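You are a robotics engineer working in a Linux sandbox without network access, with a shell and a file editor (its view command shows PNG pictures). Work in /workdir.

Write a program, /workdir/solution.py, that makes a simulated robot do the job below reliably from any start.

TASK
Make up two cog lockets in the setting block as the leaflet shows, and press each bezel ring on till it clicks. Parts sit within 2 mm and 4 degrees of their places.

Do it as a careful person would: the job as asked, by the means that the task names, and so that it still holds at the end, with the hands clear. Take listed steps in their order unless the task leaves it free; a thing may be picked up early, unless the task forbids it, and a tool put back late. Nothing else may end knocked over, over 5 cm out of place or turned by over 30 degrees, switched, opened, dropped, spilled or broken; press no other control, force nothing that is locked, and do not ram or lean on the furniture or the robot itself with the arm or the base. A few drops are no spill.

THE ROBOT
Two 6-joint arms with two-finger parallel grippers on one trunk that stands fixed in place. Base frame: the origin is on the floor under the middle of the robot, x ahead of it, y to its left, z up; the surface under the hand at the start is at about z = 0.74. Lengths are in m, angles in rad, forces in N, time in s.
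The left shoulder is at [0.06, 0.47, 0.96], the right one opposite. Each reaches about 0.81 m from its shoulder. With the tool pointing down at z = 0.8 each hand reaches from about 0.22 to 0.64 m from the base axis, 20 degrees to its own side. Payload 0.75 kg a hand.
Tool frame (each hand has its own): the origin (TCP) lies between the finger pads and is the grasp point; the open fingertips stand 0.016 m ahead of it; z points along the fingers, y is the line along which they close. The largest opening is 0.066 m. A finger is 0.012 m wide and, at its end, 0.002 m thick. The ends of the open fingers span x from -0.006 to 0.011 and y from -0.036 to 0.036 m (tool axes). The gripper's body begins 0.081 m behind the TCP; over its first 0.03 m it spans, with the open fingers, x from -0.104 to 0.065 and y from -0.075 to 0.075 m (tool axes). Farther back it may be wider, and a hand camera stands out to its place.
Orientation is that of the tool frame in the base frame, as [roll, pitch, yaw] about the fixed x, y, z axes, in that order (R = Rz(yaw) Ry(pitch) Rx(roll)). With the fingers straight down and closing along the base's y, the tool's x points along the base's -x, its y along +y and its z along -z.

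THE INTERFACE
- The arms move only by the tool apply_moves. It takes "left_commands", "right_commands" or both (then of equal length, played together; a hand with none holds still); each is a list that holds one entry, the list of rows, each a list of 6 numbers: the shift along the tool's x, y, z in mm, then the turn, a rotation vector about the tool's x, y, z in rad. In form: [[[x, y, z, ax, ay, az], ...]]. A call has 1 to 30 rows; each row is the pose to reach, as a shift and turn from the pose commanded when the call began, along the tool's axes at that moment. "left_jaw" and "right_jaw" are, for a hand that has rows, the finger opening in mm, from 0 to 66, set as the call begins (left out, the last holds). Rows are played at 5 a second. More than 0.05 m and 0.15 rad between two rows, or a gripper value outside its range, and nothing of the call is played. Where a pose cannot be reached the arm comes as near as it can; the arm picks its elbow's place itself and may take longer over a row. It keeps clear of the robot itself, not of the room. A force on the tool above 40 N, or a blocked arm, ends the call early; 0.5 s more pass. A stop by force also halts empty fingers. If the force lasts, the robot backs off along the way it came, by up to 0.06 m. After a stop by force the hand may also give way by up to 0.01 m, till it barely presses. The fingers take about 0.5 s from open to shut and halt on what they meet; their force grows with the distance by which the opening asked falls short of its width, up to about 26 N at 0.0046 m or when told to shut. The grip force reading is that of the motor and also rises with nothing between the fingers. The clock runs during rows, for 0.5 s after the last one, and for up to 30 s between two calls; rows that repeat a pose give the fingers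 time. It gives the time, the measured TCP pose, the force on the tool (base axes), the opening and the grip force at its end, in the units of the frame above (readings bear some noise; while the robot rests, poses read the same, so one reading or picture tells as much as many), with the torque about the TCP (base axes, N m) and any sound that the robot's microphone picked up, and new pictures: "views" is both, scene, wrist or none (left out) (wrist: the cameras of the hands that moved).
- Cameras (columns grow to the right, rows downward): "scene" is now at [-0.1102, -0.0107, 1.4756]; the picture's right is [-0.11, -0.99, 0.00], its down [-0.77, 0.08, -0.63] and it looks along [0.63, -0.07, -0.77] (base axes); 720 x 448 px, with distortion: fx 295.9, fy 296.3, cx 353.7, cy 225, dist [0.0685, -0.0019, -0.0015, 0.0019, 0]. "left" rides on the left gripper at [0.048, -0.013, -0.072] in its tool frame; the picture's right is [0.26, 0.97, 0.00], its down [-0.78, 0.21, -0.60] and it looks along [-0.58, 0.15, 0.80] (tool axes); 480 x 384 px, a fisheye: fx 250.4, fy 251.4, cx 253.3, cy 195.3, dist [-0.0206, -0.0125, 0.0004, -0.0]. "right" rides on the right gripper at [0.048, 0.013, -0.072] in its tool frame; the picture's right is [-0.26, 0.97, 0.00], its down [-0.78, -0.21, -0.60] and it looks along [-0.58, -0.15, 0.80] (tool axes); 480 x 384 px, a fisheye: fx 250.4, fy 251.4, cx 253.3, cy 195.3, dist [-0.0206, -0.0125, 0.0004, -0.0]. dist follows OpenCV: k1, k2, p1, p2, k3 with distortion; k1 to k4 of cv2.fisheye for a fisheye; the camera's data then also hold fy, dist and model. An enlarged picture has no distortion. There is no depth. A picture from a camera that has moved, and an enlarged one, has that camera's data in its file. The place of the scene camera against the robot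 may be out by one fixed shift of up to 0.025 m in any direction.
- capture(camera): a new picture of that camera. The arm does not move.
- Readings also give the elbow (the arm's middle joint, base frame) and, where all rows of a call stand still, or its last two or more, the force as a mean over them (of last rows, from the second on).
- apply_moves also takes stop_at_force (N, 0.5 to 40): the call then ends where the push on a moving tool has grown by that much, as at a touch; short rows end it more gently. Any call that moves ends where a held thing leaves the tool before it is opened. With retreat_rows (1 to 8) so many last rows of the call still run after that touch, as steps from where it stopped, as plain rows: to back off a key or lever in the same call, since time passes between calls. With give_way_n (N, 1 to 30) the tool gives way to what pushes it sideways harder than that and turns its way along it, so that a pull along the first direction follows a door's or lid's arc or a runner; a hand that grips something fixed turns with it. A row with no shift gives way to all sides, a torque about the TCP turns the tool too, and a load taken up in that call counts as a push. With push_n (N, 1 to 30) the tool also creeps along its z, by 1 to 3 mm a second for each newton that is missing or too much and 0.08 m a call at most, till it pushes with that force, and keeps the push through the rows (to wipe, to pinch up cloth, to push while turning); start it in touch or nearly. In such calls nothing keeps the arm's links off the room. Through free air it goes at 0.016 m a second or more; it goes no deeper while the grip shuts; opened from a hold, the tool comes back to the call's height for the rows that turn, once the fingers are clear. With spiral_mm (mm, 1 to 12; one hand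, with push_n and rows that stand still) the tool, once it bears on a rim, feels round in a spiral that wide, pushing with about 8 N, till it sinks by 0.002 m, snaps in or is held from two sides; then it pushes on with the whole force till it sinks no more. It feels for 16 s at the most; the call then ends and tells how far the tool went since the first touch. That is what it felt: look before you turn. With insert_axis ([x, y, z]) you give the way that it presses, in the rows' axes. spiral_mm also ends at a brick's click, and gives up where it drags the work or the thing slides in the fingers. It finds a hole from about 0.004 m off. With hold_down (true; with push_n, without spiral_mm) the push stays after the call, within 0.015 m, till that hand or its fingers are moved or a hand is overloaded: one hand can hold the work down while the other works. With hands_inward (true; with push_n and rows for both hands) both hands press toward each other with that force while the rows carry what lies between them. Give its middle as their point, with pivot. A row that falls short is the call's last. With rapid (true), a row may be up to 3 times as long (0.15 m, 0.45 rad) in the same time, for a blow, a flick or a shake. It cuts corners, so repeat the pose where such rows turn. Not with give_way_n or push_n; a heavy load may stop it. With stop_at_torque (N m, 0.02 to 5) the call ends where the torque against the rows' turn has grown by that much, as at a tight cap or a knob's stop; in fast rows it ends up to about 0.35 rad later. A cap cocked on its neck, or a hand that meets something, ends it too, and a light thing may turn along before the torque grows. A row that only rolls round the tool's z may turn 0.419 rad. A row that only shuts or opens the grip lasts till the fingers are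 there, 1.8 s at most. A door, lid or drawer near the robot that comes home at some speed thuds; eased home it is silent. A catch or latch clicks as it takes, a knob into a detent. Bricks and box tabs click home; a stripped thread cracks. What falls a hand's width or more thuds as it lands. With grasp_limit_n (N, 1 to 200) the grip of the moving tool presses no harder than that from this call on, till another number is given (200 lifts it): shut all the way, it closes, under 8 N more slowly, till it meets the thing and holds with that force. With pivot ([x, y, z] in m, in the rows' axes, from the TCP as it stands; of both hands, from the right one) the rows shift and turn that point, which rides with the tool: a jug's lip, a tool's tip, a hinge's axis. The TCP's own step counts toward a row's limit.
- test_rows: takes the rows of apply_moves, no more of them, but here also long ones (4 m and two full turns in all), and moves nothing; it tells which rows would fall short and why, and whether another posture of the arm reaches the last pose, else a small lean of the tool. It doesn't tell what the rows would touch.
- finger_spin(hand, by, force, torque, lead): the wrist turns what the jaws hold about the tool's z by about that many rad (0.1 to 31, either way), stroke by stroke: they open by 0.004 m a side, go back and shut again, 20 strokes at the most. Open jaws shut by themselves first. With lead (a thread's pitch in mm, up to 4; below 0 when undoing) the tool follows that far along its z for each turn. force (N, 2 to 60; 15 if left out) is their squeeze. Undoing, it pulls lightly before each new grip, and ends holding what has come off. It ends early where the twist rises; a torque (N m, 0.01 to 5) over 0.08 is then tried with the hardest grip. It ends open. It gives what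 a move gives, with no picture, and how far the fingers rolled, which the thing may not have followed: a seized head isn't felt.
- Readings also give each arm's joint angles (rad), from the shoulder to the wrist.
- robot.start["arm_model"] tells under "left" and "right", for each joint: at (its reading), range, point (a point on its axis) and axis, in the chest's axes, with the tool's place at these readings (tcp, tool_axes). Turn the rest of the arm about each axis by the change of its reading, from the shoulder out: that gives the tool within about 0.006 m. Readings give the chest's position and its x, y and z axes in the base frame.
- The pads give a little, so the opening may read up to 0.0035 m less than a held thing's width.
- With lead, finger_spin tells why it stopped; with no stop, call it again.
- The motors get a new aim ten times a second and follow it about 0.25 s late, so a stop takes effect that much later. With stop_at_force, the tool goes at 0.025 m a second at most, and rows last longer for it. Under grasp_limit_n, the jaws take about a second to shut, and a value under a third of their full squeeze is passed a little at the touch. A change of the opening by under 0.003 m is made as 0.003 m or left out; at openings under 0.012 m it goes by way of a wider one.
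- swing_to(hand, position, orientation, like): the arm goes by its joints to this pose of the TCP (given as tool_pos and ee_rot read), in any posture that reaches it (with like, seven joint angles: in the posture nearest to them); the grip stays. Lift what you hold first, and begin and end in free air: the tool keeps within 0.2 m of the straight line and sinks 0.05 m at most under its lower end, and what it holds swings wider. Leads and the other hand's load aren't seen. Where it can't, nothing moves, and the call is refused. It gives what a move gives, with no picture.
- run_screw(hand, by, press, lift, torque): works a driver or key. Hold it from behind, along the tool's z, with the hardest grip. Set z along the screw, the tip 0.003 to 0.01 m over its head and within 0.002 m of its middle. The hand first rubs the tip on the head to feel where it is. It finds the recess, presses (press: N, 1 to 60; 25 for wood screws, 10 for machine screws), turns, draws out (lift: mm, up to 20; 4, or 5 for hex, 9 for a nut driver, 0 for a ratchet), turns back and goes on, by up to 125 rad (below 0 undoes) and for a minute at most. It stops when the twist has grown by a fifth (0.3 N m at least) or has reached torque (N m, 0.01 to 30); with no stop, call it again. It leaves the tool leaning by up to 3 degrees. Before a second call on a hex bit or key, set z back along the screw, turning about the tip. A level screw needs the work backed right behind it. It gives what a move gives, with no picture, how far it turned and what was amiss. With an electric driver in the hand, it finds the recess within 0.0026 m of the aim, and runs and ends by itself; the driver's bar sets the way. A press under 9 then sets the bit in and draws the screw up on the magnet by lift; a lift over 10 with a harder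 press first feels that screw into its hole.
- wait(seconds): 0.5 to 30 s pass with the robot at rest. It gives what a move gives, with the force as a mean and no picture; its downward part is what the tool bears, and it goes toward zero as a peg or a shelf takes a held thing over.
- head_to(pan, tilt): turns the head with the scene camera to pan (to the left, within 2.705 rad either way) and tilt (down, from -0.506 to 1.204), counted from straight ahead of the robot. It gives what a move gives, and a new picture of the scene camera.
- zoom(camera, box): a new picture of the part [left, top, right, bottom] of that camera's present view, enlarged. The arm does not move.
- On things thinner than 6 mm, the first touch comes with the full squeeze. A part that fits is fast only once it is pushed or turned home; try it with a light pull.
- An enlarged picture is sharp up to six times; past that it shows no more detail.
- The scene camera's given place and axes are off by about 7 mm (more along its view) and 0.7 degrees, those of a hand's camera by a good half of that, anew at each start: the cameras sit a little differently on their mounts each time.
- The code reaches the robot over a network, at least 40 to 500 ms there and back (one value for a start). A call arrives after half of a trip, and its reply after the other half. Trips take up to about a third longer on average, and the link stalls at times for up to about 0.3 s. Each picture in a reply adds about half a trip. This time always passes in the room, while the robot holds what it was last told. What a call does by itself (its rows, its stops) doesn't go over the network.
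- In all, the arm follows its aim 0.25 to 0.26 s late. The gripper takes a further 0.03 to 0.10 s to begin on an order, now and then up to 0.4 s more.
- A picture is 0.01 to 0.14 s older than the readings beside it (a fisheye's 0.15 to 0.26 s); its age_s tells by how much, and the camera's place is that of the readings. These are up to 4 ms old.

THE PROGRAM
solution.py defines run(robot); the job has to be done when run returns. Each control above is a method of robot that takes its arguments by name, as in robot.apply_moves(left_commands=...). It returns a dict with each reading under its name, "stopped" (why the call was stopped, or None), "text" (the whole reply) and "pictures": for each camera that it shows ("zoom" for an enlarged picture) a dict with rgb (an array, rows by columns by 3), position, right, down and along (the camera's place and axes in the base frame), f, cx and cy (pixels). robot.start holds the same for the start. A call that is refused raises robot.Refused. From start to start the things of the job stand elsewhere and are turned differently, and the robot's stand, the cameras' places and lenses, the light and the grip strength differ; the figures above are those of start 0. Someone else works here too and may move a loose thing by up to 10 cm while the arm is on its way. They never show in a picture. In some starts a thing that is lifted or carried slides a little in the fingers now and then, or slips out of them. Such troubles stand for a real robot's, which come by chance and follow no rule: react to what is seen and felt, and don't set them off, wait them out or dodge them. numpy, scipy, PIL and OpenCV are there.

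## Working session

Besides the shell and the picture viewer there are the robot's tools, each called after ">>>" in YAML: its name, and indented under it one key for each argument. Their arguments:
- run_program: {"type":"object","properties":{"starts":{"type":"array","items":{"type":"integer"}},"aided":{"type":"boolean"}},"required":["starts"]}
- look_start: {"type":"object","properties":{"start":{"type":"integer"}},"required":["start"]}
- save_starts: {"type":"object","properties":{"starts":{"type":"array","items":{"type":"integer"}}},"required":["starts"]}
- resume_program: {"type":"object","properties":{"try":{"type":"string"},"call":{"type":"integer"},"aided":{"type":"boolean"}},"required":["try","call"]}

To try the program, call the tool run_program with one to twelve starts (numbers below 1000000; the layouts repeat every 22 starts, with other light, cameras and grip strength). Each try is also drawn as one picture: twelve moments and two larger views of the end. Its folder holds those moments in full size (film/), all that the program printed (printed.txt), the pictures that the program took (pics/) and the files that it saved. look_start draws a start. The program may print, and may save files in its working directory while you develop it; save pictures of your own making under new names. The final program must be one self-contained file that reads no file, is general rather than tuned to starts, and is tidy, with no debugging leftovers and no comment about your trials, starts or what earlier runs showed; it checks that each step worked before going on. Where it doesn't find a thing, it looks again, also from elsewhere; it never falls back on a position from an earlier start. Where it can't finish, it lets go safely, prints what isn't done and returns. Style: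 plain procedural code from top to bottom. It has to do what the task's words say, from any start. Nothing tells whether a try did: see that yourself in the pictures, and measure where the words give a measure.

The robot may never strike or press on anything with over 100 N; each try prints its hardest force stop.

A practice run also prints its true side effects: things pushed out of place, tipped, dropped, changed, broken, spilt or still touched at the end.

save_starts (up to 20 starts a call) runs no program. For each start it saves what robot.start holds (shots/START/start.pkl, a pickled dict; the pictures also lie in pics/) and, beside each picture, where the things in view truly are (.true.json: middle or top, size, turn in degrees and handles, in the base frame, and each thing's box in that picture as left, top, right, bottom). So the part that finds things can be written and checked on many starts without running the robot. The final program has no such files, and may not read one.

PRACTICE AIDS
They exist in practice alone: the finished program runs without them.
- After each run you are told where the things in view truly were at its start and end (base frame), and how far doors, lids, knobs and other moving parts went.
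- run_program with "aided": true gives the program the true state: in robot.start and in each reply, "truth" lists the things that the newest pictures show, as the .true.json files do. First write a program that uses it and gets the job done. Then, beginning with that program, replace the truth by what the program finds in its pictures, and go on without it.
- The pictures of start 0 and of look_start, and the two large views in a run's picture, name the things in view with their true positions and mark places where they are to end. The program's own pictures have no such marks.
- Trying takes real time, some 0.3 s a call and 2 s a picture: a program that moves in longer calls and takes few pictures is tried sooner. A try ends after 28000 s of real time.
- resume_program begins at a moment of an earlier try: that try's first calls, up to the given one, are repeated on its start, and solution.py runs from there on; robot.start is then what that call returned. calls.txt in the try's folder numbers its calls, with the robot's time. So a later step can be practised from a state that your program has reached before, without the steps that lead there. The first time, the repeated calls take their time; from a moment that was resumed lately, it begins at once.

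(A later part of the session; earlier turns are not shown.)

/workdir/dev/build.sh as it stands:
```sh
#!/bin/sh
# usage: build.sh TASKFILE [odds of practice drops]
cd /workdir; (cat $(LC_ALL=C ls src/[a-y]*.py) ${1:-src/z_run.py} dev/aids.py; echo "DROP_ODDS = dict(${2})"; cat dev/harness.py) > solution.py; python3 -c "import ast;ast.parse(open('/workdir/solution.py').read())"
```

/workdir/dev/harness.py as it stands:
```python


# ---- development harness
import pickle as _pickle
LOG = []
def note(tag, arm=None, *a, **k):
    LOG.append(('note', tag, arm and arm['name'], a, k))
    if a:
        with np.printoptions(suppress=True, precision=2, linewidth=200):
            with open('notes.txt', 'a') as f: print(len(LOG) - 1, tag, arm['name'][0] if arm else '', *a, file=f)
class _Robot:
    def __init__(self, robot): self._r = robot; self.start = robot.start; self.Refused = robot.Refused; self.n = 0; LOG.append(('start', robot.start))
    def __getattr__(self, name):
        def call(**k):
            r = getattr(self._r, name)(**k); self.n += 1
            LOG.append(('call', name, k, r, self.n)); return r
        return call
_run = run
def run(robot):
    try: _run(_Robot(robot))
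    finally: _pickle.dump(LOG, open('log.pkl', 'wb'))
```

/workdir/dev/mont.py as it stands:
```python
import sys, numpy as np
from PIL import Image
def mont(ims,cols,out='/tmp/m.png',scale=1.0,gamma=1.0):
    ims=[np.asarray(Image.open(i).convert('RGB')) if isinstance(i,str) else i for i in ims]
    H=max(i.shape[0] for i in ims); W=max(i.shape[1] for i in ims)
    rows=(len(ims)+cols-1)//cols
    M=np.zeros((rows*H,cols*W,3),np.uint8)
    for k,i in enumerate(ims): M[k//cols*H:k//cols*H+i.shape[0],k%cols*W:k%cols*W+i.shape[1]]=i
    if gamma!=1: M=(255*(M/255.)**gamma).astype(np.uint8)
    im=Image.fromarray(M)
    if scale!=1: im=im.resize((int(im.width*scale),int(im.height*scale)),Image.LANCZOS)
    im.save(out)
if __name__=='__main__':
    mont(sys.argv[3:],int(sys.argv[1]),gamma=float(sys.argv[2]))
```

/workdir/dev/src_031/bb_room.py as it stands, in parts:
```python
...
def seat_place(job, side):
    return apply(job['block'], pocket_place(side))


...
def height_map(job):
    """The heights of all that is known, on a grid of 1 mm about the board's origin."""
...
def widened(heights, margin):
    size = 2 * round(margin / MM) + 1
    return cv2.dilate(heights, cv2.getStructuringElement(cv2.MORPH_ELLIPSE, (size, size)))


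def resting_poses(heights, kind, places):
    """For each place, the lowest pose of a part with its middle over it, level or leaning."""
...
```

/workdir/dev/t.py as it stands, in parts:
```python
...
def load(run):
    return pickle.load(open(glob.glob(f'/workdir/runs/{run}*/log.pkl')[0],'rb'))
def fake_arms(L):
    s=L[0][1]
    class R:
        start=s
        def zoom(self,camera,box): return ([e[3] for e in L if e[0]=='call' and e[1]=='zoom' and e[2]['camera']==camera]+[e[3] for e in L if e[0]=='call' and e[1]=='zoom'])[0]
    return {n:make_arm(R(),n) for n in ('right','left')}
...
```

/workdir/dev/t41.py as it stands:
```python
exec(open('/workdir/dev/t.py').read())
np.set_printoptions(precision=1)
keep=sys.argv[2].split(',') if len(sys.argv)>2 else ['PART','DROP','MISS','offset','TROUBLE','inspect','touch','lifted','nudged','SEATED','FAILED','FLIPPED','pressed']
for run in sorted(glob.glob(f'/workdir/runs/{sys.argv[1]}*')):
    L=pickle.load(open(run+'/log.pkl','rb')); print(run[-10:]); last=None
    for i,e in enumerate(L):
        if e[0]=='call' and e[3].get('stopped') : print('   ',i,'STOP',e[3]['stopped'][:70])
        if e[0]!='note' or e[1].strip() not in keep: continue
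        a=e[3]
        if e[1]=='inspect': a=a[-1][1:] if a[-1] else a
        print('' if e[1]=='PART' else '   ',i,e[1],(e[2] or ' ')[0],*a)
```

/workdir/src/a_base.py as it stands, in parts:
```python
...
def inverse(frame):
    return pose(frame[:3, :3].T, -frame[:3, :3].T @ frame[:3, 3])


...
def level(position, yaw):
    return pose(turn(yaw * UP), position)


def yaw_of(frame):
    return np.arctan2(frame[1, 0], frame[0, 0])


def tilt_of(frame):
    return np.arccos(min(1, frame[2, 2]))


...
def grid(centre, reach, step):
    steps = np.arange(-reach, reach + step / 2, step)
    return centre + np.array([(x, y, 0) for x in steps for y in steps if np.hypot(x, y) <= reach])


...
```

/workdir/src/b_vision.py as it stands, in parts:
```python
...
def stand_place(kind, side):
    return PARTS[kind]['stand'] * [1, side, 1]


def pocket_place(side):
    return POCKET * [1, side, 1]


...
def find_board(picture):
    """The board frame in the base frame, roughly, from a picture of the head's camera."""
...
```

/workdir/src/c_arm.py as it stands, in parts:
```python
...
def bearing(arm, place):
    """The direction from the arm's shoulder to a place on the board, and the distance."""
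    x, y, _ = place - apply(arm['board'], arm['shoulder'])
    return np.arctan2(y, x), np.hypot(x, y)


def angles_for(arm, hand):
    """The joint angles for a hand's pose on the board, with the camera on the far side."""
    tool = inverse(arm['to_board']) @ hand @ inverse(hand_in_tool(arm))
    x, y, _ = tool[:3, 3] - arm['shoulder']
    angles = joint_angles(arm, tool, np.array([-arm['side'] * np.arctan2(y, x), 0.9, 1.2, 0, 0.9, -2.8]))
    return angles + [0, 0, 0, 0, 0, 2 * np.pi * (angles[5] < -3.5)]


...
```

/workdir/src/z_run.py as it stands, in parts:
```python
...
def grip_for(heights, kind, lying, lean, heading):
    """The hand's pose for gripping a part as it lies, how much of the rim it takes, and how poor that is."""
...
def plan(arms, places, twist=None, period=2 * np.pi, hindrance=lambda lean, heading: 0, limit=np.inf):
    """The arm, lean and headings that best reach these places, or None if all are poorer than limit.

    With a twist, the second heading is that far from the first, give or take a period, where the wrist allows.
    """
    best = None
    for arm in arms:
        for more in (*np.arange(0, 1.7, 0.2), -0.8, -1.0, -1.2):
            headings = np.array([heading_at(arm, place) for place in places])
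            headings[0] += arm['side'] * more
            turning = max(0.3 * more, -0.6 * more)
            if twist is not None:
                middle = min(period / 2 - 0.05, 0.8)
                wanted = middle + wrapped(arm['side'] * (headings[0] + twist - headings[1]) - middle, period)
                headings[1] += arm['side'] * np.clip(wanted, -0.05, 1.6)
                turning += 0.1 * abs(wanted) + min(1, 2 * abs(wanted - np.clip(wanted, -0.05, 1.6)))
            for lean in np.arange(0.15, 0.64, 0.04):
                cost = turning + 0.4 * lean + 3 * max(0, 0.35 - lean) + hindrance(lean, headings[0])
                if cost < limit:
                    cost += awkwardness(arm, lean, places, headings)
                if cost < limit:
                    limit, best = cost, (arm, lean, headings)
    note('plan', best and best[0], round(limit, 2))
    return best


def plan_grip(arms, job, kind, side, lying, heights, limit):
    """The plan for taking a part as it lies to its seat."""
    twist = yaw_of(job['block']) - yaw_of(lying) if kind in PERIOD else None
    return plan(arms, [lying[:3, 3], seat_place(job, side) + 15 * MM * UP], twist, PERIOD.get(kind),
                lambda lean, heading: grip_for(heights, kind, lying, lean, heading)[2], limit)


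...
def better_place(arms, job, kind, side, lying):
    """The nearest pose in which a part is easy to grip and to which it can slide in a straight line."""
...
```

```bash
cd /workdir && cat > dev/t70.py <<'E'
exec(open('/workdir/dev/t.py').read())
exec(open('/workdir/src/z_run.py').read())
N=[]
def note(tag,arm=None,*a,**k):
    if tag=='plan': N.append(a[0])
for run in sys.argv[1:]:
    L=load(run); A=fake_arms(L); arms=list(A.values())
    B=inverse(find_board(L[0][1]['pictures']['scene']))
    for a in arms: a.update(board=B,to_board=B)
    print(run,inverse(B)[:3,3],np.degrees(yaw_of(inverse(B))))
    old=[(e[2],e[3]) for e in L if e[0]=='note' and e[1]=='choose']
    print('  old',[(n[0],a[0],np.round(a[1],2).tolist()) for n,a in old][:30])
    job = dict(board=np.eye(4), block=np.eye(4), taken=set(), done=set(), necks={side: np.zeros(3) for side in SIDES})
    for kind in PARTS:
        for side in SIDES:
            t=time.time()
            heights = widened(height_map(dict(job, taken=job['taken'] | {(kind, side)})), 1 * MM)
            lying=level(stand_place(kind,side),0)
            c=plan_grip(arms,job,kind,side,lying,heights,POOR_GRIP)
            if c is None: print(kind,side,'NONE'); continue
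            g=grip_for(heights,kind,lying,c[1],c[2][0])
            q=np.array([angles_for(dict(c[0],lean=c[1]),level(p,h)) for p,h in zip([lying[:3,3],seat_place(job,side)+15*MM*UP],c[2])])
            print('  ',kind,side,c[0]['name'],round(c[1],2),c[2],'cost',N[-1],'bite %.1f'%(g[1]/MM),'elbow',q[:,2],'j4',q[:,3],'j6',q[:,5],'%.1fs'%(time.time()-t))
            job['taken'].add((kind,side)); job['done'].add((kind,side))
    for side in SIDES:
        for tw in (None,-0.25,0.25):
            c=plan(arms,[seat_place(job,side)]*2,twist=tw); print('   seat',side,tw,c[0]['name'],round(c[1],2),c[2],N[-1])
E
python3 dev/t70.py 029_start50 029_start69
```

```text
029_start50 [ 0.48 -0.05  0.74] 0.0
  old [('r', np.float64(0.14), 0.35), ('r', np.float64(-1.03), 0.35), ('l', np.float64(-0.95), 0.55), ('l', np.float64(0.21), 0.51), ('l', np.float64(0.2), 0.51), ('l', np.float64(0.14), 0.35), ('r', np.float64(0.2), 0.51), ('l', np.float64(0.14), 0.35), ('r', np.float64(0.25), 0.63), ('l', np.float64(0.4), 0.63), ('l', np.float64(0.43), 0.63), ('r', np.float64(0.14), 0.35), ('r', np.float64(0.2), 0.51), ('r', np.float64(-0.86), 0.35), ('l', np.float64(-0.75), 0.51), ('r', np.float64(-0.86), 0.51), ('l', np.float64(-0.48), 0.63), ('r', np.float64(-0.98), 0.35), ('l', np.float64(-0.9), 0.55), ('r', np.float64(-0.92), 0.35), ('r', np.float64(0.14), 0.35), ('l', np.float64(-0.84), 0.55), ('r', np.float64(0.2), 0.51)]
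   case -1 right 0.35 [0.39 0.39] cost -1.02 bite 9.4 elbow [1.8  1.41] j4 [-0.19 -0.2 ] j6 [-2.74 -2.63] 0.4s
   case 1 left 0.55 [-0.54 -0.54] cost -0.94 bite 9.4 elbow [1.68 1.19] j4 [-0.49 -0.34] j6 [-2.45 -2.55] 2.2s
   disc -1 right 0.35 [0.24 0.52] cost -0.86 bite 8.0 elbow [1.98 1.43] j4 [-0.24 -0.13] j6 [-2.69 -2.83] 0.4s
   disc 1 left 0.51 [-0.43 -0.64] cost -0.76 bite 8.0 elbow [1.88 1.16] j4 [-0.56 -0.2 ] j6 [-2.37 -2.77] 4.1s
   cog -1 right 0.51 [0.4 0.4] cost -0.85 bite 8.5 elbow [1.22 1.58] j4 [-0.23 -0.44] j6 [-2.74 -2.4 ] 0.5s
   cog 1 left 0.63 [-0.52 -0.52] cost -0.48 bite 8.5 elbow [0.89 1.28] j4 [-0.26 -0.51] j6 [-2.72 -2.35] 4.6s
   lens -1 right 0.35 [0.3  0.52] cost -0.98 bite 9.0 elbow [1.39 1.43] j4 [-0.13 -0.13] j6 [-2.82 -2.83] 0.3s
   lens 1 left 0.55 [-0.44 -0.64] cost -0.9 bite 9.0 elbow [1.27 1.22] j4 [-0.28 -0.24] j6 [-2.69 -2.73] 3.8s
   bezel -1 right 0.35 [0.16 0.52] cost -0.92 bite 8.5 elbow [1.58 1.43] j4 [-0.15 -0.13] j6 [-2.79 -2.83] 0.4s
   bezel 1 left 0.55 [-0.33 -0.64] cost -0.84 bite 8.5 elbow [1.54 1.22] j4 [-0.38 -0.24] j6 [-2.57 -2.73] 3.8s
   seat -1 None right 0.35 [0.52 0.52] 0.14
   seat -1 -0.25 right 0.35 [0.52 0.27] 0.17
   seat -1 0.25 right 0.35 [0.32 0.57] 0.21
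   seat 1 None right 0.47 [0.63 0.63] 0.2
   seat 1 -0.25 right 0.55 [0.63 0.38] 0.25
   seat 1 0.25 left 0.59 [-0.64 -0.39] 0.28
029_start69 [ 0.49 -0.09  0.74] 0.0
  old [('r', np.float64(0.14), 0.35), ('r', np.float64(-1.03), 0.35), ('r', np.float64(-0.89), 0.63), ('r', np.float64(-0.86), 0.35), ('l', np.float64(-0.55), 0.55), ('r', np.float64(-0.92), 0.35), ('r', np.float64(-0.54), 0.51), ('r', np.float64(-0.98), 0.35), ('l', np.float64(-0.75), 0.63), ('r', np.float64(0.94), 0.35), ('r', np.float64(1.22), 0.35), ('r', np.float64(0.94), 0.35), ('r', np.float64(1.06), 0.35), ('r', np.float64(0.18), 0.43), ('l', np.float64(0.3), 0.63), ('l', np.float64(0.14), 0.35), ('r', np.float64(0.14), 0.35), ('l', np.float64(0.27), 0.63), ('r', np.float64(0.17), 0.39), ('l', np.float64(0.14), 0.35), ('r', np.float64(0.14), 0.35), ('r', np.float64(0.14), 0.35), ('r', np.float64(0.14), 0.35), ('r', np.float64(0.94), 0.35), ('r', np.float64(0.94), 0.35), ('r', np.float64(0.94), 0.35), ('r', np.float64(0.94), 0.35), ('r', np.float64(0.17), 0.43), ('l', np.float64(0.28), 0.63), ('l', np.float64(0.14), 0.35)]
   case -1 right 0.35 [0.31 0.31] cost -1.02 bite 9.4 elbow [1.88 1.54] j4 [-0.21 -0.23] j6 [-2.72 -2.58] 0.4s
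   case 1 left 0.63 [-0.59 -0.59] cost -0.74 bite 9.4 elbow [1.59 1.05] j4 [-0.66 -0.39] j6 [-2.29 -2.52] 1.3s
   disc -1 right 0.35 [0.15 0.46] cost -0.86 bite 8.0 elbow [2.03 1.55] j4 [-0.26 -0.14] j6 [-2.67 -2.81] 0.3s
   disc 1 left 0.55 [-0.48 -0.68] cost -0.54 bite 8.0 elbow [1.79 0.96] j4 [-0.6 -0.2] j6 [-2.34 -2.78] 4.2s
   cog -1 right 0.39 [0.34 0.34] cost -0.89 bite 8.5 elbow [1.2  1.58] j4 [-0.14 -0.26] j6 [-2.82 -2.57] 0.3s
   cog 1 right 0.55 [0.5 0.5] cost -0.39 bite 8.1 elbow [0.81 1.43] j4 [-0.19 -0.39] j6 [-2.79 -2.5 ] 3.8s
   lens -1 right 0.35 [0.23 0.46] cost -0.98 bite 9.0 elbow [1.47 1.55] j4 [-0.14 -0.14] j6 [-2.81 -2.81] 0.3s
   lens 1 left 0.63 [-0.49 -0.68] cost -0.75 bite 9.0 elbow [1.18 1.08] j4 [-0.35 -0.29] j6 [-2.62 -2.69] 4.3s
   bezel -1 right 0.35 [0.09 0.46] cost -0.92 bite 8.5 elbow [1.62 1.55] j4 [-0.16 -0.14] j6 [-2.79 -2.81] 0.3s
   bezel 1 left 0.63 [-0.38 -0.68] cost -0.69 bite 8.5 elbow [1.48 1.08] j4 [-0.53 -0.29] j6 [-2.43 -2.69] 4.4s
   seat -1 None right 0.35 [0.46 0.46] 0.14
   seat -1 -0.25 right 0.35 [0.46 0.21] 0.17
   seat -1 0.25 right 0.35 [0.26 0.51] 0.21
   seat 1 None right 0.35 [0.58 0.58] 0.14
   seat 1 -0.25 right 0.39 [0.58 0.33] 0.18
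   seat 1 0.25 right 0.39 [0.38 0.63] 0.22
```

```bash
cd /workdir && python3 - <<'E'
p='src/z_run.py'; s=open(p).read()
s=s.replace('''    best = None
    for arm in arms:
        for more in''','''    best = None
    for arm in sorted(arms, key=lambda arm: bearing(arm, places[0])[1]):
        for more in''')
open(p,'w').write(s)
E
cat > dev/t71.py <<'E'
exec(open('/workdir/dev/t.py').read())
exec(open('/workdir/src/z_run.py').read())
N=[]
def note(tag,arm=None,*a,**k):
    if tag=='plan': N.append(a[0])
L=load(sys.argv[1]); A=fake_arms(L); arms=list(A.values())
B=inverse(find_board(L[0][1]['pictures']['scene']))
for a in arms: a.update(board=B,to_board=B)
job = dict(board=np.eye(4), block=np.eye(4), taken=set(), done=set(), necks={side: np.zeros(3) for side in SIDES})
rng=np.random.default_rng(int(sys.argv[2]))
for kind in PARTS:
    for side in SIDES:
        job['taken'].add((kind,side))
        H=height_map(job); heights = widened(H, 1 * MM)
        for k in range(4):
            f=rng.uniform(0.1,0.8); p=stand_place(kind,side)*(1-f)+f*pocket_place(side)+rng.normal(0,0.008,3)
            P=resting_poses(H,kind,grid(p,0.008,0.002)); lying=P[P[:,2,3].argmin()]@level(0,rng.normal(0,0.2))
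            t=time.time(); c=plan_grip(arms,job,kind,side,lying,heights,POOR_GRIP)
            s=f'{kind} {side} {lying[:3,3]/MM} tilt {np.degrees(tilt_of(lying)):.0f} '
            if c is not None:
                g=grip_for(heights,kind,lying,c[1],c[2][0]); print(s,c[0]['name'],round(c[1],2),c[2],'cost',N[-1],'bite %.1f'%(g[1]/MM),'%.1fs'%(time.time()-t),flush=True); continue
            try: goal=better_place(arms,job,kind,side,lying); print(s,'SLIDE to',goal[:3,3]/MM,np.degrees(tilt_of(goal)).round(),'%.1fs'%(time.time()-t),flush=True)
            except Trouble as e: print(s,'NO PLACE','%.1fs'%(time.time()-t),flush=True)
        job['done'].add((kind,side))
E
timeout 570 python3 dev/t71.py 029_start69 0
```

```text
case -1 [ -7.87 -93.29  25.8 ] tilt 41  SLIDE to [ -22.87 -119.27   15.63] 15.0 4.0s
case -1 [ 10.52 -69.53  34.67] tilt 10  right 0.35 [-0.99 -0.74] cost -0.31 bite 9.4 0.1s
case -1 [  -4.6  -104.49   21.59] tilt 26  SLIDE to [ -19.09 -108.37   21.79] 31.0 0.5s
case -1 [ -22.01 -121.23   15.63] tilt 15  right 0.27 [1.16 0.51] cost 1.35 bite 7.8 0.1s
case 1 [ -6.27 121.7   15.63] tilt 15  SLIDE to [  6.72 129.2   15.63] 15.0 1.1s
case 1 [-19.42 106.77  20.7 ] tilt 26  SLIDE to [-36.81 102.11  21.79] 31.0 2.0s
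case 1 [-7.94 93.53 25.54] tilt 41  SLIDE to [-34.94  93.53  23.56] 31.0 5.2s
case 1 [-17.47 114.25  15.46] tilt 10  left 0.59 [-1.83 -0.73] cost 1.26 bite 9.4 0.2s
disc -1 [   4.61 -116.22    9.  ] tilt 0  NO PLACE 1.7s
disc -1 [  7.51 -87.14  29.3 ] tilt 31  SLIDE to [   0.01 -100.13   21.14] 36.0 0.5s
disc -1 [ -20.9  -109.86    9.  ] tilt 0  SLIDE to [ -86.9  -109.86    5.3 ] 15.0 2.3s
disc -1 [ -16.48 -182.5     9.  ] tilt 0  SLIDE to [ -86.03 -163.86    5.3 ] 15.0 6.3s
disc 1 [-24.61 173.94  14.18] tilt 15  left 0.59 [-1.37 -0.68] cost 0.65 bite 4.0 0.8s
disc 1 [ 10.22 126.89  14.18] tilt 15  left 0.59 [-0.38 -0.68] cost -0.13 bite 4.9 0.3s
disc 1 [  4.58 131.76  15.85] tilt 21  left 0.59 [-0.38 -0.68] cost -0.33 bite 6.5 0.3s
disc 1 [-8.34 97.1  22.29] tilt 41  SLIDE to [  4.65 104.6   19.57] 31.0 0.5s
cog -1 [ 54.29 -58.61  20.26] tilt 36  right 0.31 [-0.01  0.3 ] cost -0.39 bite 6.4 0.1s
cog -1 [ 36.66 -39.59  32.46] tilt 36  right 0.35 [ 0.03 -0.38] cost -0.03 bite 3.4 0.1s
cog -1 [102.9  -72.26  18.83] tilt 31  right 0.51 [-0.68  0.24] cost 0.08 bite 8.5 0.7s
cog -1 [ 30.55 -54.07  36.83] tilt 31  right 0.35 [0.02 0.34] cost -0.2 bite 3.9 0.1s
cog 1 [48.77 50.46 22.47] tilt 41  SLIDE to [69.05 55.89 15.67] 21.0 4.8s
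cog 1 [22.38 56.93 38.37] tilt 26  right 0.51 [0.37 0.32] cost -0.16 bite 3.9 0.1s
cog 1 [47.34 52.33 22.84] tilt 46  SLIDE to [67.62 57.76 14.05] 15.0 5.3s
cog 1 [88.18 71.88 18.67] tilt 26  right 0.63 [ 0.12 -0.16] cost 1.54 bite 3.7 3.9s
lens -1 [ 30.65 -70.77  35.41] tilt 31  right 0.35 [-0.21  0.46] cost 0.05 bite 4.7 0.1s
lens -1 [  39.97 -117.12    9.  ] tilt 0  right 0.35 [-0.89  0.46] cost 1.48 bite 1.8 0.1s
lens -1 [ 40.76 -98.9   20.39] tilt 36  right 0.35 [-1.06  0.46] cost -0.2 bite 9.0 0.1s
lens -1 [ 37.51 -58.66  31.42] tilt 31  right 0.35 [0.   0.46] cost -0.2 bite 3.7 0.1s
lens 1 [ 61.24 123.79  15.81] tilt 21  right 0.63 [0.4  0.58] cost 0.14 bite 5.8 2.4s
lens 1 [ 27.53 109.05   9.  ] tilt 0  left 0.63 [-1.38 -0.68] cost 1.87 bite 1.8 0.4s
lens 1 [36.12 90.52 23.01] tilt 46  SLIDE to [51.12 90.52 20.39] 36.0 1.4s
lens 1 [33.98 73.62 32.  ] tilt 15  right 0.59 [0.57 0.58] cost -0.21 bite 4.7 0.1s
bezel -1 [ 14.94 -96.86  22.93] tilt 31  right 0.47 [1.57 0.46] cost -0.14 bite 8.5 0.0s
bezel -1 [  19.34 -114.7     9.  ] tilt 0  right 0.35 [1.13 0.46] cost 0.08 bite 4.3 0.1s
bezel -1 [  54.15 -178.96    9.  ] tilt 0  right 0.43 [-0.01  0.46] cost -0.3 bite 4.3 0.0s
bezel -1 [  8.37 -90.89  25.35] tilt 41  right 0.59 [1.58 0.46] cost 0.69 bite 3.0 0.1s
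bezel 1 [ 20.13 124.77   9.  ] tilt 0  left 0.63 [-0.57 -0.68] cost -0.16 bite 4.3 0.1s
bezel 1 [ 28.75 148.9    9.  ] tilt 0  left 0.63 [-0.54 -0.68] cost -0.16 bite 4.3 0.8s
bezel 1 [ 48.56 207.    17.73] tilt 21  left 0.55 [ 0.56 -0.68] cost -0.05 bite 8.5 1.6s
bezel 1 [ 2.96 85.7  29.3 ] tilt 36  right 0.59 [1.62 0.58] cost 0.75 bite 3.0 0.2s
```

```bash
cd /workdir && sh dev/build.sh src/z_run.py "case=[0.4,0.05,0,0.55],disc=[0.4,0.05,0,0.55],cog=[0.3,0.05,0,0.65],lens=[0.25,0.05,0,0.7],bezel=[0.25,0.05,0,0.7]"
```

```text
(no output)
```

>>> run_program:
  starts: [88,89,90,91]
  aided: true

```text
start 88: the program ran to its end; ended at 1291 s after 712 calls; force stops 0; side effects: none; picture: runs/034_start88/film.png
truly, at the start (base frame, m): locket case middle [0.471, 0.045, 0.765], turned -90.0 degrees; finished brass disc middle [0.467, 0.125, 0.761], turned -90.0 degrees; copper cog middle [0.579, -0.035, 0.762], turned -90.0 degrees; domed lens middle [0.562, 0.045, 0.765], turned -90.0 degrees; locket case middle [0.471, -0.245, 0.765], turned -90.0 degrees; finished brass disc middle [0.467, -0.325, 0.761], turned -90.0 degrees; copper cog middle [0.579, -0.165, 0.762], turned -90.0 degrees; domed lens middle [0.562, -0.245, 0.765], turned -90.0 degrees; bezel ring middle [0.562, 0.128, 0.764], turned -90.0 degrees; bezel ring middle [0.562, -0.328, 0.764], turned -90.0 degrees; setting block middle [0.482, -0.1, 0.762], turned -90.0 degrees; blue job board middle [0.517, -0.1, 0.752], turned -90.0 degrees; locket leaflet middle [0.768, -0.165, 0.873], turned -95.0 degrees
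truly, at the end (base frame, m): locket case middle [0.487, -0.056, 0.777], turned -90.0 degrees; finished brass disc middle [0.482, -0.056, 0.776], turned -101.0 degrees; copper cog middle [0.553, -0.02, 0.756], turned -87.0 degrees; domed lens middle [0.562, 0.045, 0.765], turned -90.0 degrees; locket case middle [0.486, -0.145, 0.777], turned -90.0 degrees; finished brass disc middle [0.481, -0.145, 0.776], turned -72.0 degrees; copper cog middle [0.481, -0.146, 0.778], turned -90.0 degrees; domed lens middle [0.481, -0.145, 0.783], turned -76.0 degrees; bezel ring middle [0.562, 0.128, 0.764], turned -90.0 degrees; bezel ring middle [0.481, -0.145, 0.781], turned -57.0 degrees; wax tin middle [0.462, -0.71, 0.748], turned -90.0 degrees; pendant box middle [0.372, -0.71, 0.749], turned -86.0 degrees; setting block middle [0.482, -0.1, 0.762], turned -90.0 degrees; blue job board middle [0.517, -0.1, 0.752], turned -90.0 degrees; locket leaflet middle [0.768, -0.165, 0.873], turned -95.0 degrees; teal mailer left lid wing middle [0.437, -0.814, 0.741], turned to 0.0 degrees (shut 90.0, open 0.0)
truly, parts that move: teal mailer left inner wall turns from 90 (shut) to 0 (open) degrees: -0 at the start, -0 to -0 on the way, -0 at the end; teal mailer left wall top turns from 90 (shut) to 0 (open) degrees: -0 at the start, -0 to -0 on the way, -0 at the end; teal mailer left lid wing turns from 90 (shut) to 0 (open) degrees: 0 at the start, 0 to 0 on the way, 0 at the end
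The left case: dropped for practice.
The right cog: dropped for practice.
The left cog: dropped for practice.
The left cog: the cog was not found.
The left cog: the cog is not where it should be.
The left cog: the cog is not where it should be.
The left cog: the cog is not where it should be.
The left cog: the cog was not found.
The left cog: the cog is not where it should be.
The left cog: the cog is not where it should be.
The right bezel: dropped for practice.
The right locket is made up.
Not done: the left locket still needs its cog, lens, bezel.

start 89: the program ran to its end; ended at 2025 s after 896 calls; force stops 0; side effects: none; picture: runs/034_start89/film.png
truly, at the start (base frame, m): locket case middle [0.471, 0.045, 0.765], turned -90.0 degrees; finished brass disc middle [0.467, 0.125, 0.761], turned -90.0 degrees; copper cog middle [0.579, -0.035, 0.762], turned -90.0 degrees; domed lens middle [0.562, 0.045, 0.765], turned -90.0 degrees; locket case middle [0.471, -0.245, 0.765], turned -90.0 degrees; finished brass disc middle [0.467, -0.325, 0.761], turned -90.0 degrees; copper cog middle [0.579, -0.165, 0.762], turned -90.0 degrees; domed lens middle [0.562, -0.245, 0.765], turned -90.0 degrees; bezel ring middle [0.562, 0.128, 0.764], turned -90.0 degrees; bezel ring middle [0.562, -0.328, 0.764], turned -90.0 degrees; setting block middle [0.482, -0.1, 0.762], turned -90.0 degrees; blue job board middle [0.517, -0.1, 0.752], turned -90.0 degrees; teal mailer left inner wall middle [0.282, -0.736, 0.741], turned to -0.0 degrees (shut 90.0, open 0.0); pendant box middle [0.372, -0.71, 0.749], turned -86.0 degrees; teal mailer left wall top middle [0.282, -0.765, 0.741], turned to -0.0 degrees (shut 90.0, open 0.0); teal mailer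 left outer wall middle [0.282, -0.795, 0.741], turned to -0.0 degrees (shut 90.0, open 0.0)
truly, at the end (base frame, m): locket case middle [0.487, -0.055, 0.777], turned -90.0 degrees; finished brass disc middle [0.482, -0.055, 0.776], turned -63.0 degrees; copper cog middle [0.482, -0.054, 0.778], turned -90.0 degrees; domed lens middle [0.565, -0.005, 0.753], turned -142.0 degrees; locket case middle [0.486, -0.146, 0.777], turned -89.0 degrees; finished brass disc middle [0.482, -0.146, 0.776], turned -72.0 degrees; copper cog middle [0.482, -0.146, 0.778], turned -90.0 degrees; domed lens middle [0.482, -0.146, 0.783], turned -73.0 degrees; bezel ring middle [0.562, 0.128, 0.764], turned -90.0 degrees; bezel ring middle [0.482, -0.146, 0.781], turned -57.0 degrees; wax tin middle [0.462, -0.71, 0.748], turned -90.0 degrees; pendant box middle [0.372, -0.71, 0.749], turned -86.0 degrees; setting block middle [0.482, -0.1, 0.762], turned -90.0 degrees; blue job board middle [0.517, -0.1, 0.752], turned -90.0 degrees; teal mailer left inner wall middle [0.282, -0.736, 0.741], turned to -0.0 degrees (shut 90.0, open 0.0); teal mailer left lid wing middle [0.437, -0.814, 0.741], turned to 0.0 degrees (shut 90.0, open 0.0)
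truly, parts that move: teal mailer left inner wall turns from 90 (shut) to 0 (open) degrees: -0 at the start, -0 to -0 on the way, -0 at the end; teal mailer left wall top turns from 90 (shut) to 0 (open) degrees: -0 at the start, -0 to -0 on the way, -0 at the end; teal mailer left outer wall turns from 90 (shut) to 0 (open) degrees: -0 at the start, -0 to -0 on the way, -0 at the end; teal mailer left lid wing turns from 90 (shut) to 0 (open) degrees: 0 at the start, 0 to 0 on the way, 0 at the end
The left case: dropped for practice.
The left disc: dropped for practice.
The left disc: the left arm was stopped: stopped in row 4 (left hand): the held thing left the tool; the commanded pose is now the measured one.
The left lens: dropped for practice.
The left lens: the left arm was stopped: out of reach.
The left lens: the left arm was stopped: out of reach.
The left lens: the left arm was stopped: out of reach.
The left lens: the left arm was stopped: out of reach.
The left lens: the left arm was stopped: out of reach.
The left lens: the left arm was stopped: out of reach.
The left lens: the left arm was stopped: out of reach.
The right bezel: dropped for practice.
The right locket is made up.
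Not done: the left locket still needs its lens, bezel.

start 90: the program ran to its end; ended at 1882 s after 1041 calls; force stops 0; side effects: none; picture: runs/034_start90/film.png
truly, at the start (base frame, m): locket case middle [0.471, 0.045, 0.765], turned -90.0 degrees; finished brass disc middle [0.467, 0.125, 0.761], turned -90.0 degrees; copper cog middle [0.579, -0.035, 0.762], turned -90.0 degrees; domed lens middle [0.562, 0.045, 0.765], turned -90.0 degrees; locket case middle [0.471, -0.245, 0.765], turned -90.0 degrees; finished brass disc middle [0.467, -0.325, 0.761], turned -90.0 degrees; copper cog middle [0.579, -0.165, 0.762], turned -90.0 degrees; domed lens middle [0.562, -0.245, 0.765], turned -90.0 degrees; bezel ring middle [0.562, 0.128, 0.764], turned -90.0 degrees; bezel ring middle [0.562, -0.328, 0.764], turned -90.0 degrees; setting block middle [0.482, -0.1, 0.762], turned -90.0 degrees; blue job board middle [0.517, -0.1, 0.752], turned -90.0 degrees
truly, at the end (base frame, m): locket case middle [0.486, -0.056, 0.777], turned -91.0 degrees; finished brass disc middle [0.482, -0.055, 0.776], turned -102.0 degrees; copper cog middle [0.483, -0.055, 0.778], turned -90.0 degrees; domed lens middle [0.482, -0.055, 0.783], turned -106.0 degrees; locket case middle [0.486, -0.145, 0.777], turned -90.0 degrees; finished brass disc middle [0.482, -0.145, 0.776], turned -57.0 degrees; copper cog middle [0.546, -0.143, 0.75], turned -162.0 degrees; domed lens middle [0.562, -0.245, 0.765], turned -90.0 degrees; bezel ring middle [0.482, -0.056, 0.781], turned -112.0 degrees; bezel ring middle [0.562, -0.328, 0.764], turned -90.0 degrees; wax tin middle [0.462, -0.71, 0.748], turned -90.0 degrees; pendant box middle [0.372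, -0.71, 0.749], turned -86.0 degrees; setting block middle [0.483, -0.1, 0.762], turned -90.0 degrees; blue job board middle [0.518, -0.1, 0.752], turned -90.0 degrees; teal mailer left inner wall middle [0.282, -0.736, 0.741], turned to -0.0 degrees (shut 90.0, open 0.0); locket leaflet middle [0.781, -0.187, 0.873], turned -93.0 degrees
truly, parts that move: teal mailer left inner wall turns from 90 (shut) to 0 (open) degrees: -0 at the start, -0 to -0 on the way, -0 at the end; teal mailer left wall top turns from 90 (shut) to 0 (open) degrees: -0 at the start, -0 to -0 on the way, -0 at the end
The right disc: dropped for practice.
The right disc: there is no room for the fingers by the disc.
The right disc: the right arm was stopped: stopped in row 3 (right hand): the held thing left the tool; the commanded pose is now the measured one.
The right disc: the right arm was stopped: stopped in row 3 (right hand): the held thing left the tool; the commanded pose is now the measured one.
The right cog: dropped for practice.
The right cog: the cog was not found.
The right cog: the cog was not found.
The right cog: the cog was not found.
The right cog: the cog was not found.
The right cog: the cog was not found.
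The right cog: the cog was not found.
The right cog: the cog was not found.
Not done: the right locket still needs its cog, lens, bezel.
The left locket is made up.

start 91: the program ran to its end; ended at 1458 s after 695 calls; force stops 0; side effects: none; picture: runs/034_start91/film.png
truly, at the start (base frame, m): locket case middle [0.471, 0.045, 0.765], turned -90.0 degrees; finished brass disc middle [0.467, 0.125, 0.761], turned -90.0 degrees; copper cog middle [0.579, -0.035, 0.762], turned -90.0 degrees; domed lens middle [0.562, 0.045, 0.765], turned -90.0 degrees; locket case middle [0.471, -0.245, 0.765], turned -90.0 degrees; finished brass disc middle [0.467, -0.325, 0.761], turned -90.0 degrees; copper cog middle [0.579, -0.165, 0.762], turned -90.0 degrees; domed lens middle [0.562, -0.245, 0.765], turned -90.0 degrees; bezel ring middle [0.562, 0.128, 0.764], turned -90.0 degrees; bezel ring middle [0.562, -0.328, 0.764], turned -90.0 degrees; setting block middle [0.482, -0.1, 0.762], turned -90.0 degrees; blue job board middle [0.517, -0.1, 0.752], turned -90.0 degrees
truly, at the end (base frame, m): locket case middle [0.486, -0.056, 0.777], turned -90.0 degrees; finished brass disc middle [0.482, -0.056, 0.776], turned -148.0 degrees; copper cog middle [0.483, -0.056, 0.778], turned -90.0 degrees; domed lens middle [0.482, -0.056, 0.783], turned -102.0 degrees; locket case middle [0.486, -0.145, 0.777], turned -90.0 degrees; finished brass disc middle [0.481, -0.145, 0.776], turned -72.0 degrees; copper cog middle [0.481, -0.146, 0.778], turned -91.0 degrees; domed lens middle [0.481, -0.145, 0.783], turned -76.0 degrees; bezel ring middle [0.482, -0.056, 0.781], turned -106.0 degrees; bezel ring middle [0.481, -0.145, 0.781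], turned -67.0 degrees; wax tin middle [0.462, -0.71, 0.748], turned -90.0 degrees; setting block middle [0.482, -0.1, 0.762], turned -90.0 degrees; blue job board middle [0.517, -0.1, 0.752], turned -90.0 degrees; locket leaflet middle [0.781, -0.166, 0.873], turned -94.0 degrees
truly, parts that move: teal mailer left inner wall turns from 90 (shut) to 0 (open) degrees: -0 at the start, -0 to -0 on the way, -0 at the end; teal mailer left wall top turns from 90 (shut) to 0 (open) degrees: -0 at the start, -0 to -0 on the way, -0 at the end
The right case: dropped for practice.
The left case: the right arm was stopped: stopped in row 4 (right hand): the held thing left the tool; the commanded pose is now the measured one.
The left case: dropped for practice.
The left disc: dropped for practice.
The right cog: dropped for practice.
The right bezel: the right arm was stopped: stopped in row 7 (right hand): the held thing left the tool; the commanded pose is now the measured one.
The right bezel: the bezel was not found.
The right locket is made up.
The left locket is made up.
```

```bash
cd /workdir; python3 dev/t41.py 034_start88 DROP,TROUBLE,leads,find_part,SLID,slide,grip,choose,lifted,FAILED | awk '/DROP/{f=1} f' | cut -c1-200 | sed -n 1,110p
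```

```text
    164 DROP r case 1 hover 0 [-1.6 43.6 39.4]
    165 TROUBLE   dropped for practice
    178 choose r 0.35 [0.6]
    184 choose r 0.35 [0.6 0.6]
    208 choose r 0.35 [0.2 0.5]
    225 find_part   disc 1.0 1.0 [ -15.3 -225.1   20.5] 0
    226 grip r [ -16.3 -225.3   13.5] 8.0 ('disc', [-15.0, -180.0, -10.5], 0, 0)
    235 lifted r [ 1.7 -0.2  6.9] 0.0 1.0 39.4 ('disc', [-15.0, -179.0, -9.5], 1, 0)
    281 choose l 0.51 [-0.5 -0.7]
    302 find_part   disc 1.0 1.0 [-15.4 224.9  20.9] 0
    303 grip l [-16.2 225.4  13.9] 8.0 ('disc', [-15.0, 180.0, -10.5], 0, 0)
    314 lifted l [-0.4  0.1  7.2] -0.5 1.0 39.1 ('disc', [-14.0, 180.0, -9.5], 1, 0)
    412 choose r 0.35 [0.4 0.4]
    433 find_part   cog 0.25 0.99 [ 96.4 -66.4  21.3] 0
    434 grip r [ 95.4 -66.7  14.8] 8.5 ('cog', [97.0, -20.0, -10.0], 0, 0)
    445 lifted r [ 1.7 -0.1  6.9] 0.3 0.88 37.9 ('cog', [97.0, -20.0, -10.0], 0, 0)
    449 DROP r cog -1 way 0.35 [ 66.9 -53.8  62. ]
    450 TROUBLE   dropped for practice
    462 choose r 0.35 [0.6]
    468 choose r 0.35 [0.5 0.5]
    485 choose r 0.35 [0.4]
    493 choose r 0.35 [0.3]
    499 choose r 0.35 [0.2]
    504 leads   [  0.8  66.  -49.    9. ] [   0.4  165.  -154.     0. ] [   0.4  165.  -169.     0. ] [ 67. -49.   9.]
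    506 choose r 0.35 [0.4]
    525 find_part   cog 0.28 1.0 [ 67.  -49.6   9.2] 0
    528 choose r 0.35 [0. 0.]
    547 find_part   cog 0.33 1.0 [ 67.  -49.4   9.5] 0
    548 grip r [ 66.  -49.4  10.2] 1.3 ('cog', [67.0, -4.0, -22.0], -1, 0)
    562 lifted r [-0.2 -0.1  0.8] -1.3 0.99 37.7 ('cog', [67.0, -5.0, -22.0], -1, 0)
    636 choose r 0.55 [0.5 0.5]
    653 find_part   cog 0.23 1.0 [96.5 65.4 21.1] 0
    654 grip r [95.7 64.9 14.6] 8.5 ('cog', [97.0, 20.0, -10.0], 0, 0)
    665 lifted r [ 1.8 -0.1  6.7] 0.2 0.98 37.7 ('cog', [96.0, 21.0, -10.0], 0, 0)
    669 DROP r cog 1 way 0.15 [88.3 70.2 64.3]
    670 TROUBLE   dropped for practice
    682 choose r 0.35 [0.6]
    688 choose r 0.35 [0.6 0.6]
    707 choose r 0.51 [0.6]
    715 choose l 0.63 [-0.5]
    722 choose l 0.35 [-0.5]
    727 leads   [ 0.6 69.  78.  10.7] [ 0.5 78.  -6.   9. ] [  0.4   3.  303.    0. ] [71. 80. 15.]
    729 choose r 0.63 [0.6]
    751 find_part   cog 0.4 0.56 [70.5 80.6 13. ] 4
    753 choose r 0.35 [0.6]
    770 find_part   cog 0.3 0.06 [-4.7 43.3 41.7] 10
    772 choose r 0.43 [0.5]
    791 find_part   cog 0.13 0.02 [77.2 -5.9  9. ] 0
    793 choose r 0.63 [0.5]
    812 find_part   cog 0.17 0.06 [96.2 65.5 21. ] 0
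    814 choose l 0.35 [-0.4]
    835 find_part   cog 0.08 0.0 [  3. 303.   0.] 0
    836 TROUBLE   the cog was not found
    849 choose r 0.35 [0.6]
    855 choose r 0.35 [0.6 0.6]
    874 choose r 0.51 [0.6]
    882 choose l 0.63 [-0.5]
    889 choose l 0.35 [-0.5]
    894 leads   [ 0.6 72.  78.  15.7] [ 0.5 72.  -9.   9. ] [  0.4   3.  303.    0. ] [71. 80. 15.]
    896 choose r 0.63 [0.6]
    914 find_part   cog 0.37 0.8 [70.8 79.8 15.3] 18
    917 choose r 0.59 [0.2 0.1]
    940 find_part   cog 0.27 0.46 [70.4 80.7 15.7] 18
    941 TROUBLE   the cog is not where it should be
    955 choose r 0.35 [0.6]
    961 choose r 0.35 [0.6 0.6]
    978 choose r 0.51 [0.6]
    985 choose l 0.63 [-0.5]
    992 choose l 0.35 [-0.5]
    997 leads   [ 0.6 72.  78.  15.7] [ 0.5 72.  -9.   9. ] [  0.4   3.  291.    5.4] [71. 80. 15.]
    999 choose r 0.63 [0.6]
    1017 find_part   cog 0.28 0.86 [71.1 80.  15.4] 18
    1020 choose r 0.59 [0.2 0.1]
    1037 find_part   cog 0.18 0.46 [70.6 80.8 13.6] 10
    1038 TROUBLE   the cog is not where it should be
    1052 choose r 0.35 [0.6]
    1058 choose r 0.35 [0.6 0.6]
    1075 choose r 0.51 [0.6]
    1083 choose l 0.63 [-0.5]
    1090 choose l 0.35 [-0.5]
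    1095 leads   [ 0.6 72.  78.  15.7] [ 0.5 78.  -9.   9. ] [  0.4   3.  291.    5.4] [71. 80. 15.]
    1097 choose r 0.63 [0.6]
    1115 find_part   cog 0.2 0.71 [71.  80.  15.4] 18
    1118 choose r 0.59 [0.2 0.1]
    1135 find_part   cog 0.35 0.46 [70.6 80.7 12.5] 2
    1136 TROUBLE   the cog is not where it should be
    1150 choose r 0.35 [0.6]
    1156 choose r 0.35 [0.6 0.6]
    1173 choose r 0.51 [0.6]
    1181 choose l 0.63 [-0.5]
    1188 choose l 0.35 [-0.5]
    1193 leads   [ 0.6 69.  78.  10.7] [ 0.5 78.  -9.   9. ] [  0.4   3.  303.    0. ] [71. 80. 15.]
    1195 choose r 0.63 [0.6]
    1213 find_part   cog 0.42 0.58 [70.7 80.8 12.9] 3
    1215 choose r 0.43 [0.4]
    1234 find_part   cog 0.13 0.03 [76.7 -9.   9. ] 0
    1236 choose r 0.35 [0.6]
    1255 find_part   cog 0.32 0.06 [-4.1 44.9 41.4] 10
    1257 choose r 0.63 [0.5]
    1278 find_part   cog 0.17 0.07 [97.2 64.6 20.9] 0
    1280 choose l 0.35 [-0.4]
    1301 find_part   cog 0.07 0.0 [  3. 303.   0.] 0
    1302 TROUBLE   the cog was not found
    1315 choose r 0.35 [0.6]
    1321 choose r 0.35 [0.6 0.6]
    1338 choose r 0.51 [0.6]
    1346 choose l 0.63 [-0.5]
    1353 choose l 0.35 [-0.5]
    1358 leads   [ 0.6 72.  78.  15.7] [ 0.5 75.  -9.   9. ] [  0.4   3.  303.    0. ] [71. 80. 15.]
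    1360 choose r 0.63 [0.6]
```

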